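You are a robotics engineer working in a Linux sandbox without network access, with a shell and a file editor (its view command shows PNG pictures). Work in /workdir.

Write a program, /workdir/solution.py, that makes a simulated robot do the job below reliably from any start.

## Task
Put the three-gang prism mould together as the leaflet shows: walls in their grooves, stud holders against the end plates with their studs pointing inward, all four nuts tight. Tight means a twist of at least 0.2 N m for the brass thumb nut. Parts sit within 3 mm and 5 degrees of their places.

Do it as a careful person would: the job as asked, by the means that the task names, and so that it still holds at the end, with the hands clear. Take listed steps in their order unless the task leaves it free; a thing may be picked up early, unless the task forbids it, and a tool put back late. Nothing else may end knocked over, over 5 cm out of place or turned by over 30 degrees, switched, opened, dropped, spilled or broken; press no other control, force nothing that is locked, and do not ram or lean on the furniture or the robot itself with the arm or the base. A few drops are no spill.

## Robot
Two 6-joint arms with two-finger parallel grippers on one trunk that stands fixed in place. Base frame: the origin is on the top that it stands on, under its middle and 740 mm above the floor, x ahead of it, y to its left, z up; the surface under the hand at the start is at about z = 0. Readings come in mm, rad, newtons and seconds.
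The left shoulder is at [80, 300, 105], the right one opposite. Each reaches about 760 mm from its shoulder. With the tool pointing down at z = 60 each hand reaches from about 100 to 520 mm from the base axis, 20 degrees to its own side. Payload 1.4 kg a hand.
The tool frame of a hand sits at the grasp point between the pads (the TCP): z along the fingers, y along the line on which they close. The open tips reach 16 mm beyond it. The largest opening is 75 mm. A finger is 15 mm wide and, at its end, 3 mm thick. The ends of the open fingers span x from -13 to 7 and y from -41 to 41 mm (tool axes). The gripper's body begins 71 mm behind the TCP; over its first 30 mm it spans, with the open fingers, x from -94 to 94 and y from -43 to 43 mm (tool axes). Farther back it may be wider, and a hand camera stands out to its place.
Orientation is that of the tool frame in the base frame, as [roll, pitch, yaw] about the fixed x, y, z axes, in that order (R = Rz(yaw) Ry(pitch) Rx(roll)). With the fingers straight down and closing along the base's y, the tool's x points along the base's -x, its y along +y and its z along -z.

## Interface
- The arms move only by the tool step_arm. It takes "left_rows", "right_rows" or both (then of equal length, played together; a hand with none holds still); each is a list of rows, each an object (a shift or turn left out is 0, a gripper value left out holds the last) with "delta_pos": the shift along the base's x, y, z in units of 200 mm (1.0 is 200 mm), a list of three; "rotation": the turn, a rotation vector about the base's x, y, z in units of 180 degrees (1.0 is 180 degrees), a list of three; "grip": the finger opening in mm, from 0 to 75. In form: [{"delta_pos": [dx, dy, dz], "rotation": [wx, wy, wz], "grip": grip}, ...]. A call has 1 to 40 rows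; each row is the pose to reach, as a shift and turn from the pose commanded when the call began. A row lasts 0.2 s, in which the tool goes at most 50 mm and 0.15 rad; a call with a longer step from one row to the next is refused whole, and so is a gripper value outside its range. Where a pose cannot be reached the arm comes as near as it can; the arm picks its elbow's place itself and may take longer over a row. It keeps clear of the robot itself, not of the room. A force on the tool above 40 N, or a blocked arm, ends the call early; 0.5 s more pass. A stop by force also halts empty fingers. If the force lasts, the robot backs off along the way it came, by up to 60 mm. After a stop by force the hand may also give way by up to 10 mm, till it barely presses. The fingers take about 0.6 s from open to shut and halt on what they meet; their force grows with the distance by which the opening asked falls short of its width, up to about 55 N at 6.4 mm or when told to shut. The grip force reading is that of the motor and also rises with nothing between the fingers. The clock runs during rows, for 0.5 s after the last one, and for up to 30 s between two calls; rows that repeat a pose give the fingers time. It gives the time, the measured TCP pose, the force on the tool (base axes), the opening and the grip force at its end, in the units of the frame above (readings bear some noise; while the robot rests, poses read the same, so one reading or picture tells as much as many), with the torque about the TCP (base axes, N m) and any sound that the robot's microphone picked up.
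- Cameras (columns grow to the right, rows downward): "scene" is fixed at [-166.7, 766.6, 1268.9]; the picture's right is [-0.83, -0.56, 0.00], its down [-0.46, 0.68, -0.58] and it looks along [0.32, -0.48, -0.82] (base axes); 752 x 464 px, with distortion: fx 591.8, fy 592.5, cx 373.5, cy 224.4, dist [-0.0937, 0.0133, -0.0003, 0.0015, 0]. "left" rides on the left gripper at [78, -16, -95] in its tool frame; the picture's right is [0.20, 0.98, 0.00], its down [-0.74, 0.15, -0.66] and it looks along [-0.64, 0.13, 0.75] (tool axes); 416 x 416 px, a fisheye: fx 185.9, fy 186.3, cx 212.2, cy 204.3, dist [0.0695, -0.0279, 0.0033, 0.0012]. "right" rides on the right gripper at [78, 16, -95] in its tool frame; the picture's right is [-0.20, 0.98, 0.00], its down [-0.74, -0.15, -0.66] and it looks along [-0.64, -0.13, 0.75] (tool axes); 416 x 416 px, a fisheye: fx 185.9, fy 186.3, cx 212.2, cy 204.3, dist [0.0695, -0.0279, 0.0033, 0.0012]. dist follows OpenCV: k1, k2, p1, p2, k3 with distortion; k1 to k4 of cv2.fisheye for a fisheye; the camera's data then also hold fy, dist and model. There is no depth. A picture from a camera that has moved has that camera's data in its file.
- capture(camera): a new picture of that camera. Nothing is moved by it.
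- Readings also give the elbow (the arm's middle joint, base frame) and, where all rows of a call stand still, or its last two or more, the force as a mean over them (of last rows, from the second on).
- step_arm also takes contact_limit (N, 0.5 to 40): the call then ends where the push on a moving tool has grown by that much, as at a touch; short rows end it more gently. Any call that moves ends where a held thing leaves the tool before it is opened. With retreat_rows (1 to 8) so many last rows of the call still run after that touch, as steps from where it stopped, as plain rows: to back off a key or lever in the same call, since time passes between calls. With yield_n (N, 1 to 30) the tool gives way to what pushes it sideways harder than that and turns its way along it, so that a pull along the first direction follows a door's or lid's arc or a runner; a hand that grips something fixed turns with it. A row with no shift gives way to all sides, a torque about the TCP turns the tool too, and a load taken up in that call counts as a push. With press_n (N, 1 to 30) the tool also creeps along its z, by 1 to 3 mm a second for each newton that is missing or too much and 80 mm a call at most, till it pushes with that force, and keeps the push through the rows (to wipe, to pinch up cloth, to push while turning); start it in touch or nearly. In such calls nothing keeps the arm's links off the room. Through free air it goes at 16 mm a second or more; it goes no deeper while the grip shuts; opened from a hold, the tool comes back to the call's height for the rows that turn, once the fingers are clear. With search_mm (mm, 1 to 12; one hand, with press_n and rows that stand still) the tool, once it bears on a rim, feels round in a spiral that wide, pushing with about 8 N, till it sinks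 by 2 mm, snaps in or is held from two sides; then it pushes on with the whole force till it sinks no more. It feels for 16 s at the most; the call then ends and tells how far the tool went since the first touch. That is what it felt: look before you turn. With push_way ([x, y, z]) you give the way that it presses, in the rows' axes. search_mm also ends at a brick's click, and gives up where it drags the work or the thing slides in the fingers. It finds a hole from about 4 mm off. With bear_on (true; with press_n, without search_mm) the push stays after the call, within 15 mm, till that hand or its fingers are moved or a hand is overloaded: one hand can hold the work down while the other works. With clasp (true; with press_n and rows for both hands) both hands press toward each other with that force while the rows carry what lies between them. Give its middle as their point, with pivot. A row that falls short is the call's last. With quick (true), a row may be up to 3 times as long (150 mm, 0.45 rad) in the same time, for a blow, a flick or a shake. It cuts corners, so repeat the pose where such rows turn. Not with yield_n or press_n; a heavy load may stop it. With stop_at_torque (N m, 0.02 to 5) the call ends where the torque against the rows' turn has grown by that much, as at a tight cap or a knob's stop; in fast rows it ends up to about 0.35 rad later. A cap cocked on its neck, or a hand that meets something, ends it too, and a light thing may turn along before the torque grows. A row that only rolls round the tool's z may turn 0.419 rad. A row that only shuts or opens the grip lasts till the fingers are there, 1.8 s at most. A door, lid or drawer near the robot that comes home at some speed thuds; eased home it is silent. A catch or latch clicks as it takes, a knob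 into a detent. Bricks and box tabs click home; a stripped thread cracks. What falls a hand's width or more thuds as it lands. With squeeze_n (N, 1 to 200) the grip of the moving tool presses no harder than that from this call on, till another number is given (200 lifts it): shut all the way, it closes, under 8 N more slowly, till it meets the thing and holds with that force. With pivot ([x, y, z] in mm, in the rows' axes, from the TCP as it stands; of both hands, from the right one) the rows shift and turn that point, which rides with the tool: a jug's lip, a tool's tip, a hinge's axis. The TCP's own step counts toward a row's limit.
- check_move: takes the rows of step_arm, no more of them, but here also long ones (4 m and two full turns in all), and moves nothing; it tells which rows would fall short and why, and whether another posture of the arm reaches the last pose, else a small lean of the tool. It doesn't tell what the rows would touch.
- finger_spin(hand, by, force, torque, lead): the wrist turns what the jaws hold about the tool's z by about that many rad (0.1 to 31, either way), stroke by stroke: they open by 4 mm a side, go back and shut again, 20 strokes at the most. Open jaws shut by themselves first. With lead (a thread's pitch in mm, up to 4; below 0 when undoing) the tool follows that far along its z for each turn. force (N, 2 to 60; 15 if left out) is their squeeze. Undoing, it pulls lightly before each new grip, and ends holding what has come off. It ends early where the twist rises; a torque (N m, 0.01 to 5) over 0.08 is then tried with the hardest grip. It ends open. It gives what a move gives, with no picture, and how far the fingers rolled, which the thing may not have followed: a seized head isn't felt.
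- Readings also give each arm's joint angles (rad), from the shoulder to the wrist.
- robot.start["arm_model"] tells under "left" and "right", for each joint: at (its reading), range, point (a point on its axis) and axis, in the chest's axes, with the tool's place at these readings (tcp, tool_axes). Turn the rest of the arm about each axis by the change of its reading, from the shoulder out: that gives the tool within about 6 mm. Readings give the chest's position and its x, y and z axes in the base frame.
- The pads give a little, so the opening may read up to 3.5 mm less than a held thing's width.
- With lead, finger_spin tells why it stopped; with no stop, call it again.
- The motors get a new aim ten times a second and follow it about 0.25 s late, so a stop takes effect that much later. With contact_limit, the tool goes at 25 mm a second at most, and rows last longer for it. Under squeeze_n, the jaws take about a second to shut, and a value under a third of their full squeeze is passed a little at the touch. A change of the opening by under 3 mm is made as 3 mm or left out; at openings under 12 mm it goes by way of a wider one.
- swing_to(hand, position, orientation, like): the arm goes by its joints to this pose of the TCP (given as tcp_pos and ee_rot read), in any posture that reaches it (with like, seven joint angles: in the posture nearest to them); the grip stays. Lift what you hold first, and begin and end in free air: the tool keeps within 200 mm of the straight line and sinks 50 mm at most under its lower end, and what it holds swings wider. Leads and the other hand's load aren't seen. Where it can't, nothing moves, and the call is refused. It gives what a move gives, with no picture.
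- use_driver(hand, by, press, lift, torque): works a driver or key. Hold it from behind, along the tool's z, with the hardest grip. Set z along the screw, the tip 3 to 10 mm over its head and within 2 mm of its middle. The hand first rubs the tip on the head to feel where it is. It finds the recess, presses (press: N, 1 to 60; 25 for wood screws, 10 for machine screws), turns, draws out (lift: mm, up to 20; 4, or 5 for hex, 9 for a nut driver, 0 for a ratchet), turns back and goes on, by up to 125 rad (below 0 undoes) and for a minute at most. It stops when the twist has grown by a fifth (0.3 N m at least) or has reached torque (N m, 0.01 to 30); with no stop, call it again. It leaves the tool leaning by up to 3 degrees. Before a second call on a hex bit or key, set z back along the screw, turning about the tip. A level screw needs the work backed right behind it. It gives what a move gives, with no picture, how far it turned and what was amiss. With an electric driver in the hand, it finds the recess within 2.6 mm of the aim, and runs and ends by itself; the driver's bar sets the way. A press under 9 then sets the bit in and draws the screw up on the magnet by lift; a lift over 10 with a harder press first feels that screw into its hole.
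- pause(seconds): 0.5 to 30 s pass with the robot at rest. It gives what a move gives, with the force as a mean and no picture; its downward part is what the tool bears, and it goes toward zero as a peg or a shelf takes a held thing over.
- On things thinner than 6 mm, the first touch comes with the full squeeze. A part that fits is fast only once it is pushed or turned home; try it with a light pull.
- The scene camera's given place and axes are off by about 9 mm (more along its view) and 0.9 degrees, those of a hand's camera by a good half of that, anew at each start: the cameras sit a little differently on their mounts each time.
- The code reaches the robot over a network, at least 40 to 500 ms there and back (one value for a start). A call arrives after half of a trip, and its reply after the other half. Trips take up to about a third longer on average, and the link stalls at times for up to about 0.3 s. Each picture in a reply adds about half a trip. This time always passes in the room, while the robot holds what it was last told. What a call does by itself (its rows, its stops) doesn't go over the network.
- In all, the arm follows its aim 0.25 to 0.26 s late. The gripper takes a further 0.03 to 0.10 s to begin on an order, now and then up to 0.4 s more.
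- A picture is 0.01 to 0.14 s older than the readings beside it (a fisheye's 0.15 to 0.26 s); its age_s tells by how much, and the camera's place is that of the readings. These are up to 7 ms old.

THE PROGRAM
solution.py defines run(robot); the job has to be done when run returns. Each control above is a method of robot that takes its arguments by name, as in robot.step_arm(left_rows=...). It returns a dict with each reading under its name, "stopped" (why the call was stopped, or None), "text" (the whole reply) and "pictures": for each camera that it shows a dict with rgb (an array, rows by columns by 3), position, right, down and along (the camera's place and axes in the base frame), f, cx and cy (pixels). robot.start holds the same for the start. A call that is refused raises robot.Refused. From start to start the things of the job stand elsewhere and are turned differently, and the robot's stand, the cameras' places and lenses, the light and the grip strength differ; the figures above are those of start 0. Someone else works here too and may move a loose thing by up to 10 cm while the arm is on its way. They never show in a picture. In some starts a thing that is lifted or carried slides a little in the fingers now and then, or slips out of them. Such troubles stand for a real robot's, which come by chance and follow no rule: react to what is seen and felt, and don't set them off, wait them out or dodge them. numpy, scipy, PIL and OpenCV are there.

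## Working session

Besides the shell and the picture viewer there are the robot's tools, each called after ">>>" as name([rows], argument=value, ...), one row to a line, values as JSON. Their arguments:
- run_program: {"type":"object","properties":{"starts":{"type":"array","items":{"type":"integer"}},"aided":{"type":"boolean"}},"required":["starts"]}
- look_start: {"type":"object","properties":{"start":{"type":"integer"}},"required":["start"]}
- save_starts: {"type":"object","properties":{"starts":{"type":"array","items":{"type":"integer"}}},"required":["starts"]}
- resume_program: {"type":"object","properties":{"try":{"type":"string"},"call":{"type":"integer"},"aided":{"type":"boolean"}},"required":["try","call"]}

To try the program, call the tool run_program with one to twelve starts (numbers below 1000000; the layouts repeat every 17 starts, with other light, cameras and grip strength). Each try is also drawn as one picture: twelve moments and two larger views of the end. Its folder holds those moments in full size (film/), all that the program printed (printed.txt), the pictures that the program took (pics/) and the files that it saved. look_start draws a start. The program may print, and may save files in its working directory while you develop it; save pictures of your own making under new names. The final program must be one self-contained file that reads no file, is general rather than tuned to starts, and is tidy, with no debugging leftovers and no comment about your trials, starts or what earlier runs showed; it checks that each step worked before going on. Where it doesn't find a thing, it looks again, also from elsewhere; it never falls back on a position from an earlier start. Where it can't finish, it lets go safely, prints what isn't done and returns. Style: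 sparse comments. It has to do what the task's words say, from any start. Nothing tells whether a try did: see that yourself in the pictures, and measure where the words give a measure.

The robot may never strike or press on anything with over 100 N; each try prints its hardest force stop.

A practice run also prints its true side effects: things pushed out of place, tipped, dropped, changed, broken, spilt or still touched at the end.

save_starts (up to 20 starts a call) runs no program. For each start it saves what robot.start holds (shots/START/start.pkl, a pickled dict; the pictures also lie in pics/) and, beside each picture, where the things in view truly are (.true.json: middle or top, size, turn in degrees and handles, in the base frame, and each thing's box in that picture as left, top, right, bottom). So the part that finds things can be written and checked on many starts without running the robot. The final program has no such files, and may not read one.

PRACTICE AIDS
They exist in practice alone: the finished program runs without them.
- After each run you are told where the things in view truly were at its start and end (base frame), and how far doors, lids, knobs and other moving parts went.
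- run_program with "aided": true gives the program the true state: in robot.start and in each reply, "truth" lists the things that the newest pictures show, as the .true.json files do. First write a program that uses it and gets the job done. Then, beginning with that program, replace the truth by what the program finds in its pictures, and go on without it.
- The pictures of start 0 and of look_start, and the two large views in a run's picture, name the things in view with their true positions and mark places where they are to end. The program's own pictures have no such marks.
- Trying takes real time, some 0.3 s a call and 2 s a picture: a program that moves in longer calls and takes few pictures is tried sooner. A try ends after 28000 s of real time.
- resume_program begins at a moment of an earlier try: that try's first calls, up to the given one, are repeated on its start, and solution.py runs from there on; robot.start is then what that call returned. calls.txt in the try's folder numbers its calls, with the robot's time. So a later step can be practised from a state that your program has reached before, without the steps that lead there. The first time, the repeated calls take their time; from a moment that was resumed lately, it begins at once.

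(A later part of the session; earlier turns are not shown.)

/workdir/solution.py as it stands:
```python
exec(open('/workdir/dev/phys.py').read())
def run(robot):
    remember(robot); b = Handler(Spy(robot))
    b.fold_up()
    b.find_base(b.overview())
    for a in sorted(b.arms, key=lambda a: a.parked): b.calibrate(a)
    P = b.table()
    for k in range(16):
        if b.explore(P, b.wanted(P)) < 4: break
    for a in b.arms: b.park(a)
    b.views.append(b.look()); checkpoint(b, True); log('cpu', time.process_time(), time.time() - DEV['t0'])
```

View /workdir/tmp/a.png

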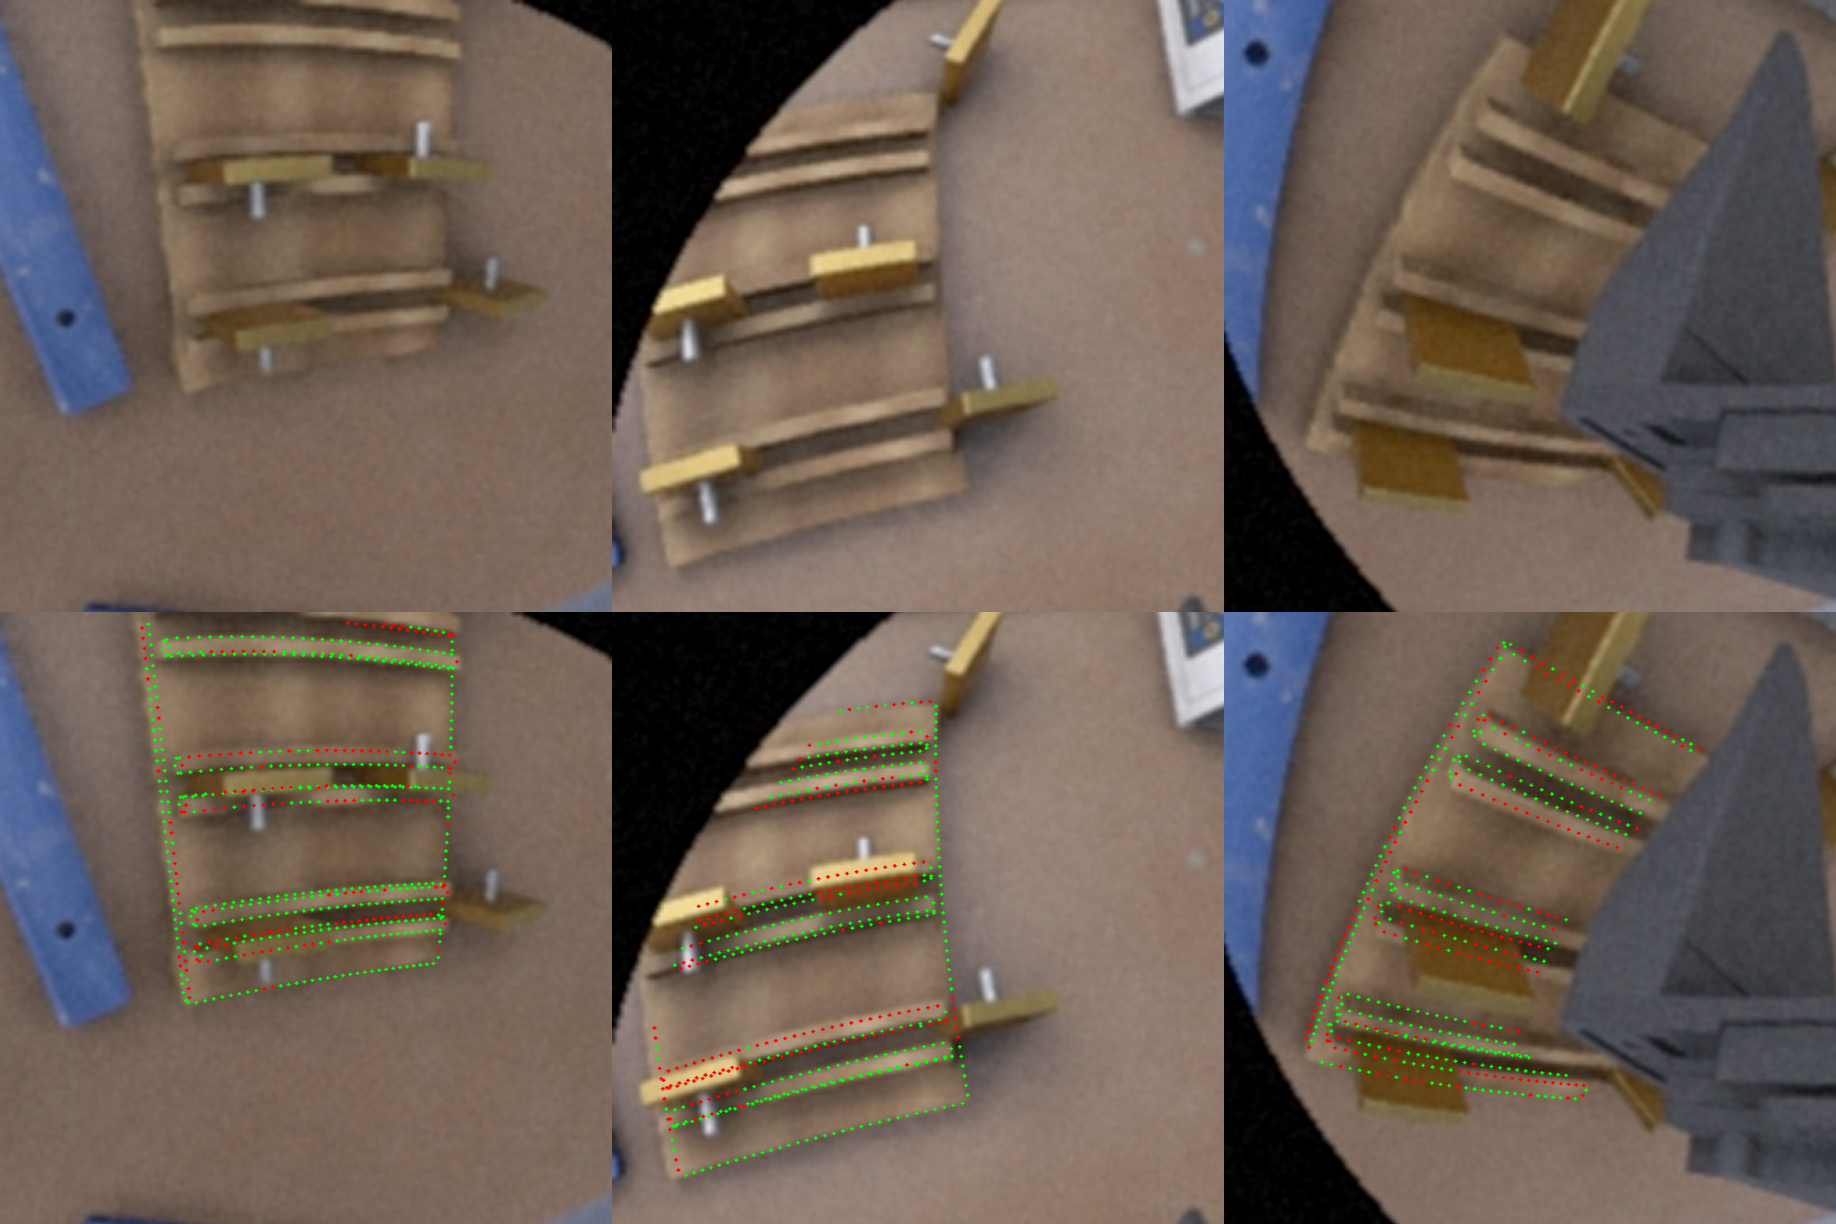

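```bash
cd /workdir && for r in 019 024 025; do echo "### $r"; cat runs/${r}_start0/solution.py; done; grep -Ev "route|reach|held|mould" runs/025_start0/log.txt | tail -32 | cut -c1-220
```

```text
### 019
exec(open('/workdir/dev/phys.py').read())
def run(robot):
    b = resume(Handler, robot, '015_start0', 302); a = b.arms[0]
    b.parts = [p for p in b.parts if not (p.kind == 'wall' and p.seat is not None and p.seat[1, 3] < 0)]
    S = seats('wall')[3]
    if (inv(b.base.pose) @ a.pose() @ a.held)[0, 0] < 0: S = S @ frame(turn=Z * np.pi)
    d = [0, 0, 40]
    for e in [(0, 0, 0), (1.2, 0, 0), (-1.2, 0, 0), (0, 1.2, 0), (0, -1.2, 0), (0, 0, .7), (1, -1, -.5), (2, 0, 0), (0, 2, 0), (-2, -2, 0)]:
        b.reach(a, shifted(a.pose(), (58 - d[2]) * Z), tries=1)
        B, d = b.line_up(a, S, 40, np.array([e[0], e[1], 0, 0, 0, e[2] * DEG]))
        b.wiggle(a, 1.5)
        B, d = b.offset(a, S, B); log('RESULT', e, d[2] - 40, a.held[:3, 3], rotvec(a.held[:3, :3] @ DOWN) / DEG)
### 024
exec(open('/workdir/dev/phys.py').read())
def holder(b, S):
    L = S @ frame((0, 8, 0))
    a, L2 = bring(b, 'holder', L); checkpoint(b); B = b.insert(a, L2); p = a.part
    g = inv(a.held)
    b.let_go(a, 6); p.seat = L2; p.pose = b.base.pose @ L2
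    v = a.look(); show('loose', v); B = b.sight_mould(a, v, B); checkpoint(b)
    a.grip(42, 1)
    T = B @ S @ frame((0, -3, 0)) @ g
    b.reach(a, shifted(T, 38 * Z), tries=2); B = b.sight_mould(a, a.look(), B); T = B @ S @ frame((0, -3, 0)) @ g
    d = b.reach(a, T, within=1.5); log('pinch at', d[:3]); show('prepinch', a.look())
    a.grip(0, 1); log('PINCH', a.width); show('pinch', a.look())
    a.grip(a.width + 12, 1); b.reach(a, shifted(a.pose(), 40 * Z), tries=1)
    p.seat = S; p.pose = b.base.pose @ S; b.sight_mould(a, a.look(), B); checkpoint(b)
def run(robot):
    b = start0(robot)
    for k in ('end', 'wall'):
        for S in seats(k): put(b, k, S)
    for S in seats('holder'): holder(b, S)
### 025
exec(open('/workdir/dev/phys.py').read())
def holder(b, S):
    L = S @ frame((0, 10, 0))
    a, L2 = bring(b, 'holder', L); checkpoint(b); B = b.insert(a, L2); p = a.part
    g = inv(a.held)
    b.let_go(a, 6); p.seat = L2; p.pose = b.base.pose @ L2
    v = a.look(); show('loose', v); B = b.sight_mould(a, v, B); checkpoint(b)
    a.grip(44, 1)
    T = B @ S @ frame((0, -2, 0)) @ g
    b.reach(a, shifted(T, 38 * Z), tries=2); B = b.sight_mould(a, a.look(), B); T = B @ S @ frame((0, -2, 0)) @ g
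    d = b.reach(a, T, within=1.5); log('pinch at', d[:3]); show('prepinch', a.look())
    a.grip(0, 1); log('PINCH', a.width); show('pinch', a.look())
    a.grip(a.width + 12, 1); b.reach(a, shifted(a.pose(), 40 * Z), tries=1)
    p.seat = S; p.pose = b.base.pose @ S; b.sight_mould(a, a.look(), B); checkpoint(b)
def run(robot):
    b = resume(Handler, robot, '024_start0', 265)
    for S in seats('holder'): holder(b, S)
[333 557s] CHECKPOINT 333
[340 566s] pinch at [ 1.17 -1.09 -3.21]
[342 572s] PINCH 21.40
[346 576s] CHECKPOINT 346
[346 576s] PLAN holder 3.08 right [ 238.39 -334.51    8.  ] [-0.1   0.   -0.99] [335.33  45.14  10.  ] True 0.28
[349 581s] sight holder [-10.12  -1.32   0.37] [ 0.1  -0.31  0.74] 0.90 70.09
[351 582s] sight holder [ 0.57  0.26 -0.54] [ 0.13 -0.51  0.45] 0.92 83.58
[353 584s] sight holder [-0.55  0.87 -0.07] [ 0.17 -0.39  0.12] 0.86 93.80
[353 584s] before closing [-0.03 -0.18  1.12]
[354 586s] closed 7.30 54.90
[356 588s] CHECKPOINT 356
[358 593s] OFFSET [-0.28  1.86 58.23] [ 0.29 -0.08  0.28] [-1.8 -2.9 -2.3]
[360 596s] OFFSET [ 0.71  1.61 47.26] [0.08 0.39 0.2 ] [-0.2  1.   0.2]
[360 596s]    lag [-5.43 16.42 -7.31  5.17 -5.4  -6.34]
[362 598s] OFFSET [ 0.06  0.02 41.31] [-0.26  0.7  -0.11] [ 1.2  1.3 -0.5]
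[362 598s]    lag [-5.43 16.42 -7.31  5.17 -5.4  -6.34]
[364 600s] OFFSET [ 0.67  0.13 45.84] [ 0.02  0.15 -0.01] [-1.6 -1.6 -1.4]
[364 600s]    lag [-6.35 13.86  5.09 -3.87 -6.68 -7.69]
[365 609s] force [0.5 0.9 5.1] None
[367 610s] OFFSET [-2.84  0.42  0.15] [ 2.24 -0.34  0.34] [0.8 1.  0.7]
[367 610s] RESULT holder 0 0 [-2.84  0.42  0.15] [ 2.24 -0.34  0.34]
[370 613s] CHECKPOINT 370
[377 622s] pinch at [ 1.12  0.42 -0.66]
[379 628s] PINCH 21.60
[383 632s] CHECKPOINT 383
[383 632s] PLAN holder 2.05 right [ 309.61 -338.49    8.  ] [ 0.1   0.   -0.99] [ 420.91 -111.64   10.  ] True 0.16
[388 639s] sight holder [-9.49  0.38 -0.75] [ 0.25 -0.15  1.23] 0.81 69.53
[390 641s] sight holder [-0.33 -0.98  0.05] [ 0.1  -0.23 -0.98] 0.78 90.72
[394 645s] sight holder [ 1.81 -0.33 -0.8 ] [0.2  0.24 0.14] 0.94 84.41
[394 645s] before closing [ 3.6  -0.09 -0.84]
[395 647s] closed 7.10 54.10
[397 648s] CHECKPOINT 397
```

```bash
cd /workdir && grep -h -E "TEXT|STOPPED" runs/0[01]*_start*/log.txt runs/02[0-5]*/log.txt | sed -E 's/^\[[^]]*\] //; s/[0-9]+(\.[0-9]+)?/N/g' | cut -c1-230 | sort | uniq -c | sort -rn | head -24; grep -h "closed" runs/0*/log.txt | awk '{print $4,$5}' | sort -n | uniq | tr '\n' ';'
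```

```text
      6 TEXT fingers rolled: N | strokes: N | stopped: the arm has no room for the strokes
      6 STOPPED the arm has no room for the strokes
      5 TEXT the left tool went since the first touch: [N, N, -N]
      4 STOPPED stopped in row N (left hand): it sank and bears again, or is held from two sides; the commanded pose is now the measured one
      3 TEXT the left tool went since the first touch: [N, N, -N] | stopped in row N (left hand): it sank and bears again, or is held from two sides; the commanded pose is now the measured one
      2 TEXT the right tool went since the first touch: [N, N, -N]
      2 TEXT stopped in row N (left hand): the held thing left the tool; the commanded pose is now the measured one
      2 STOPPED stopped in row N (left hand): the held thing left the tool; the commanded pose is now the measured one
      1 TEXT the left tool went since the first touch: [N, -N, -N]
      1 TEXT the left tool went since the first touch: [-N, N, -N] | stopped in row N (left hand): it sank and bears again, or is held from two sides; the commanded pose is now the measured one
      1 TEXT stopped in row N (right hand): the held thing left the tool; the commanded pose is now the measured one
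      1 STOPPED stopped in row N (right hand): the held thing left the tool; the commanded pose is now the measured one
7.10 54.10;7.30 54.90;7.30 55.40;9.90 54.50;9.90 54.80;9.90 54.90;9.90 55.00;9.90 55.10;9.90 55.20;9.90 55.30;13.90 54.70;13.90 54.80;13.90 55.00;13.90 55.10;13.90 55.20;13.90 55.30;13.90 55.60;24.60 55.00;29.60 54.60;29.60 55.00;
```

```bash
cd /workdir && for r in 022 023; do echo "### $r"; cat runs/${r}_start0/solution.py; done; grep -Ev "route|reach|held|mould" runs/023_start0/log.txt | tail -34 | cut -c1-200; grep -h -B6 -A6 "left the tool" runs/0*/log.txt | grep -E "closed|STOPPED|PLAN|reach|held" | cut -c1-150
```

```text
### 022
exec(open('/workdir/dev/phys.py').read())
def run(robot):
    b = resume(Handler, robot, '020_start0', 197); a = b.arms[0]
    S = inv(b.base.pose) @ a.pose() @ a.held; S[:3, 3] = seats('nut')[0][:3, 3]; S = flat_pose(*S[:3, 3], yaw_of(S))
    B, d = b.offset(a, S)
    b.wiggle(a, 1.5, 2.5, 2); B, d = b.offset(a, S, B)
    a.load = (0.0, np.zeros(3))
    T = a.pose(); nut = T @ a.held; c = nut[:3, 3]
    T0 = frame(c + (0, 0, 17), rot(Z * yaw_of(T @ DOWN)) @ DOWN)
    path = a.solve(np.array([turned(T0, c, -Z * t) for t in np.linspace(0, 3.3, 12)]))[0]
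    log(path[0], path[-1])
    lead = np.sign(np.gradient(path, axis=0)) * FRICTION * 0.8
    for k in range(16):
        a.play(np.vstack([path[1:] + lead[1:], path[-1] + lead[-1]]), quick=True)
        lag = (a.aim - a.q) * 1000; tq = a.reply['left_torque']; w = a.width; gf = a.reply['left_grasp_force']; f = a.force
        v = a.look(); m = b.sight_mould(a, v); fit = b.sight_held(a, v)
        log('STROKE', k, lag.round(), tq, f, w, gf, (inv(m) @ a.pose() @ a.held)[:3, 3], a.held[:3, 3], fit.support)
        a.play(np.vstack([a.aim, a.aim, path[-2::-1] - lead[-2::-1]]), 46, quick=True)
        a.play([a.aim] * 4, 0, squeeze_n=20)
### 023
exec(open('/workdir/dev/phys.py').read())
def run(robot):
    b = resume(Handler, robot, '020_start0', 197); a = b.arms[0]
    S = inv(b.base.pose) @ a.pose() @ a.held; S[:3, 3] = seats('nut')[0][:3, 3]; S = flat_pose(*S[:3, 3], yaw_of(S))
    B, d = b.offset(a, S)
    b.wiggle(a, 1.5, 2.5, 2); B, d = b.offset(a, S, B)
    a.load = (0.0, np.zeros(3))
    T = a.pose(); nut = T @ a.held; c = nut[:3, 3]
    T0 = frame(c + (0, 0, 17), rot(Z * yaw_of(T[:3, :3] @ DOWN)) @ DOWN)
    path = a.solve(np.array([turned(T0, c, -Z * t) for t in np.linspace(0, 3.3, 12)]))[0]
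    log(path[0], path[-1])
    lead = np.sign(np.gradient(path, axis=0)) * FRICTION * 0.8
    for k in range(16):
        a.play(np.vstack([path[1:] + lead[1:], path[-1] + lead[-1]]), quick=True)
        lag = (a.aim - a.q) * 1000; tq = a.reply['left_torque']; w = a.width; gf = a.reply['left_grasp_force']; f = a.force
        v = a.look(); m = b.sight_mould(a, v); fit = b.sight_held(a, v)
        log('STROKE', k, lag.round(), tq, f, w, gf, (inv(m) @ a.pose() @ a.held)[:3, 3], a.held[:3, 3], fit.support)
        a.play(np.vstack([a.aim, a.aim, path[-2::-1] - lead[-2::-1]]), 46, quick=True)
        a.play([a.aim] * 4, 0, squeeze_n=20)
[198 0s] OFFSET [ 0.91 -0.03  8.47] [ 0.36 -0.01 -0.32] [-3.1  1.1  0.2]
[199 322s] force [ 0.8 -1.   5.3] None
[201 323s] OFFSET [0.09 0.79 6.45] [ 0.45  0.72 -0.54] [-0.9  0.1 -0.4]
[201 323s] [0.59 0.32 1.61 1.17 1.58 1.69] [ 0.83  0.38  1.53  1.19  1.58 -1.37]
[204 327s] STROKE 0 [  5. -10.  16.  -6.  15. -13.] [-0.14, -0.05, 0.08] [ 1.6 -2.5  1.4] 24.40 55.00 [94.95 50.84 65.4 ] [ 0.74 -0.14 18.56] 0.78
[210 338s] STROKE 1 [  2. -20.  14.  -4.   6. -14.] [-0.13, -0.11, 0.04] [ 2.8 -2.1  0.6] 24.80 16.40 [94.72 50.84 64.6 ] [-0.33  0.01 15.96] 0.84
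[216 350s] STROKE 2 [  4. -16.  10.  -2.   3.  -6.] [-0.07, 0.01, 0.05] [ 2.1 -1.7 -0.2] 25.20 16.60 [95.6  50.41 65.  ] [-0.73 -0.21 16.02] 0.76
[222 361s] STROKE 3 [  4. -15.  11.  -2.   1. -12.] [-0.09, -0.03, 0.06] [ 2.7 -3.3  0.8] 25.40 16.30 [96.26 50.2  65.13] [-0.25 -0.25 16.48] 0.87
[228 372s] STROKE 4 [  3. -11.   3.   6.   3. -12.] [-0.08, 0.03, 0.05] [ 3.8 -1.9  1.7] 25.20 16.80 [95.95 50.42 64.23] [-0.05 -0.28 16.83] 0.77
[234 383s] STROKE 5 [  5. -13.   7.   1.   6. -12.] [-0.05, -0.09, 0.04] [ 2.2 -2.3  1.1] 25.00 16.70 [96.45 50.13 64.2 ] [ 0.43 -0.3  16.66] 0.88
[240 394s] STROKE 6 [  4. -12.   6.   3.   7. -10.] [0.03, 0.15, 0.08] [ 3.6 -3.2  2. ] 25.00 16.60 [96.26 50.23 63.46] [ 0.91 -0.06 17.59] 0.76
[246 405s] STROKE 7 [  5. -11.   5.   3.   7.  -8.] [0.0, 0.04, 0.07] [ 3.1 -2.8  0.9] 25.20 16.00 [96.74 49.81 63.44] [ 0.96 -0.15 17.91] 0.77
[252 416s] STROKE 8 [  5. -12.   5.   4.   8.  -8.] [0.07, 0.09, 0.06] [ 3.7 -2.8  0.3] 24.80 16.40 [96.96 49.84 63.09] [ 1.75 -0.26 17.73] 0.75
[258 427s] STROKE 9 [  3. -11.   5.   3.   8.  -7.] [0.0, 0.02, 0.04] [ 2.8 -2.9  1.7] 24.80 15.90 [97.53 49.84 62.98] [ 2.47 -0.49 18.23] 0.89
[264 439s] STROKE 10 [  5.  -9.   2.   7.   8. -12.] [-0.04, -0.04, 0.08] [-0.6 -2.4 -0.7] 25.00 16.10 [97.65 49.58 62.77] [ 2.38 -0.41 18.44] 0.91
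[270 450s] STROKE 11 [  6. -11.   8.   3.   8. -22.] [0.06, 0.15, 0.22] [ 5.1 -5.7  1.4] 25.20 16.90 [97.79 49.4  62.71] [ 2.31 -0.27 19.21] 0.91
[276 460s] STROKE 12 [ 0.  0.  0. 15. -0. -2.] [-0.05, -0.08, -0.01] [ 0.6  0.9 -0.6] 0.00 2.30 [84.45 37.47 60.26] [ 5.62 -1.48 22.18] 0.29
[111 159s]   reach [0.93 0.95 0.99] [ 0.1  -0.11  0.15] [-2.2  0.7 -5.4  2.1  0.9  0.4] [-2. 11.  4. -4.  1.  0.]
[112 160s]   reach [0.09 0.61 1.81] [ 0.15 -0.4   0.15] [-2.8 -9.2 -0.9  2.5  0.  -0.2] [ -3.   1. -10.  -4.   0.  -0.]
[113 162s]   reach [-0.25  0.06  0.2 ] [ 0.04 -0.12  0.03] [-0.8 -3.3  1.8 -0.7 -0.  -0.2] [ -6. -13.  -7.   6.  -0.  -0.]
[115 163s] closed 13.90 54.70
[116 165s] STOPPED stopped in row 7 (left hand): the held thing left the tool; the commanded pose is now the measured one
[116 165s] TEXT stopped in row 7 (left hand): the held thing left the tool; the commanded pose is now the measured one
[116 165s]   reach [-1.03 -0.62 -8.65] [-0.58  1.02 -0.02] [ -1.3  25.1  17.8 -21.5  -3.2  -1.6] [  0.  16.  19. -18. -14.   1.]
[117 165s] held [-3.28 -2.    2.13] [-0.1  -0.36  0.07] 0.53 78.30 at [-3.07 -2.45 29.95]
[121 174s] held [-1.28  0.34 -1.13] [0.02 0.37 0.02] 0.09 76.09 at [-4.16 -2.12 28.83]
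[122 176s]   reach [  1.01   8.64 -14.81] [ 3.1  -0.02  0.14] [-2.  29.  15.4  8.  21.6 -0.1] [ 3. 44. 29. 10. 34. -2.]
[123 178s]   reach [ -0.22   6.92 -14.53] [ 2.75 -0.18 -0.32] [ 2.9 28.3 15.3  1.7 21.9 -3.1] [-2. 43. 28. 17. 35. -5.]
[264 439s] held [-0.14  0.09  0.22] [ 0.02  0.16 -0.  ] 0.91 43.00 at [ 2.38 -0.41 18.44]
[270 450s] held [-0.08  0.13  0.77] [-0.03  0.05  0.  ] 0.91 43.00 at [ 2.31 -0.27 19.21]
[274 459s] STOPPED stopped in row 7 (left hand): the held thing left the tool; the commanded pose is now the measured one
[274 459s] TEXT stopped in row 7 (left hand): the held thing left the tool; the commanded pose is now the measured one
[276 460s] held [ 3.39 -1.2   2.96] [ 0.05 -0.23 -0.01] 0.29 43.38 at [ 5.62 -1.48 22.18]
[395 647s] closed 7.10 54.10
[396 648s]   reach [-0.56 -0.2   0.46] [ 0.01 -0.15 -0.08] [-1.5 -4.7  2.5 -0.3 -0.5 -0.1] [ -2. -15.  -7.   6.  -1.  -0.]
[397 648s] held [-0.16 -0.31  0.33] [ 0.28  1.29 -0.09] 0.86 65.65 at [ 2.73 -0.05 47.19]
[398 651s] STOPPED stopped in row 4 (right hand): the held thing left the tool; the commanded pose is now the measured one
[398 651s] TEXT stopped in row 4 (right hand): the held thing left the tool; the commanded pose is now the measured one
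```

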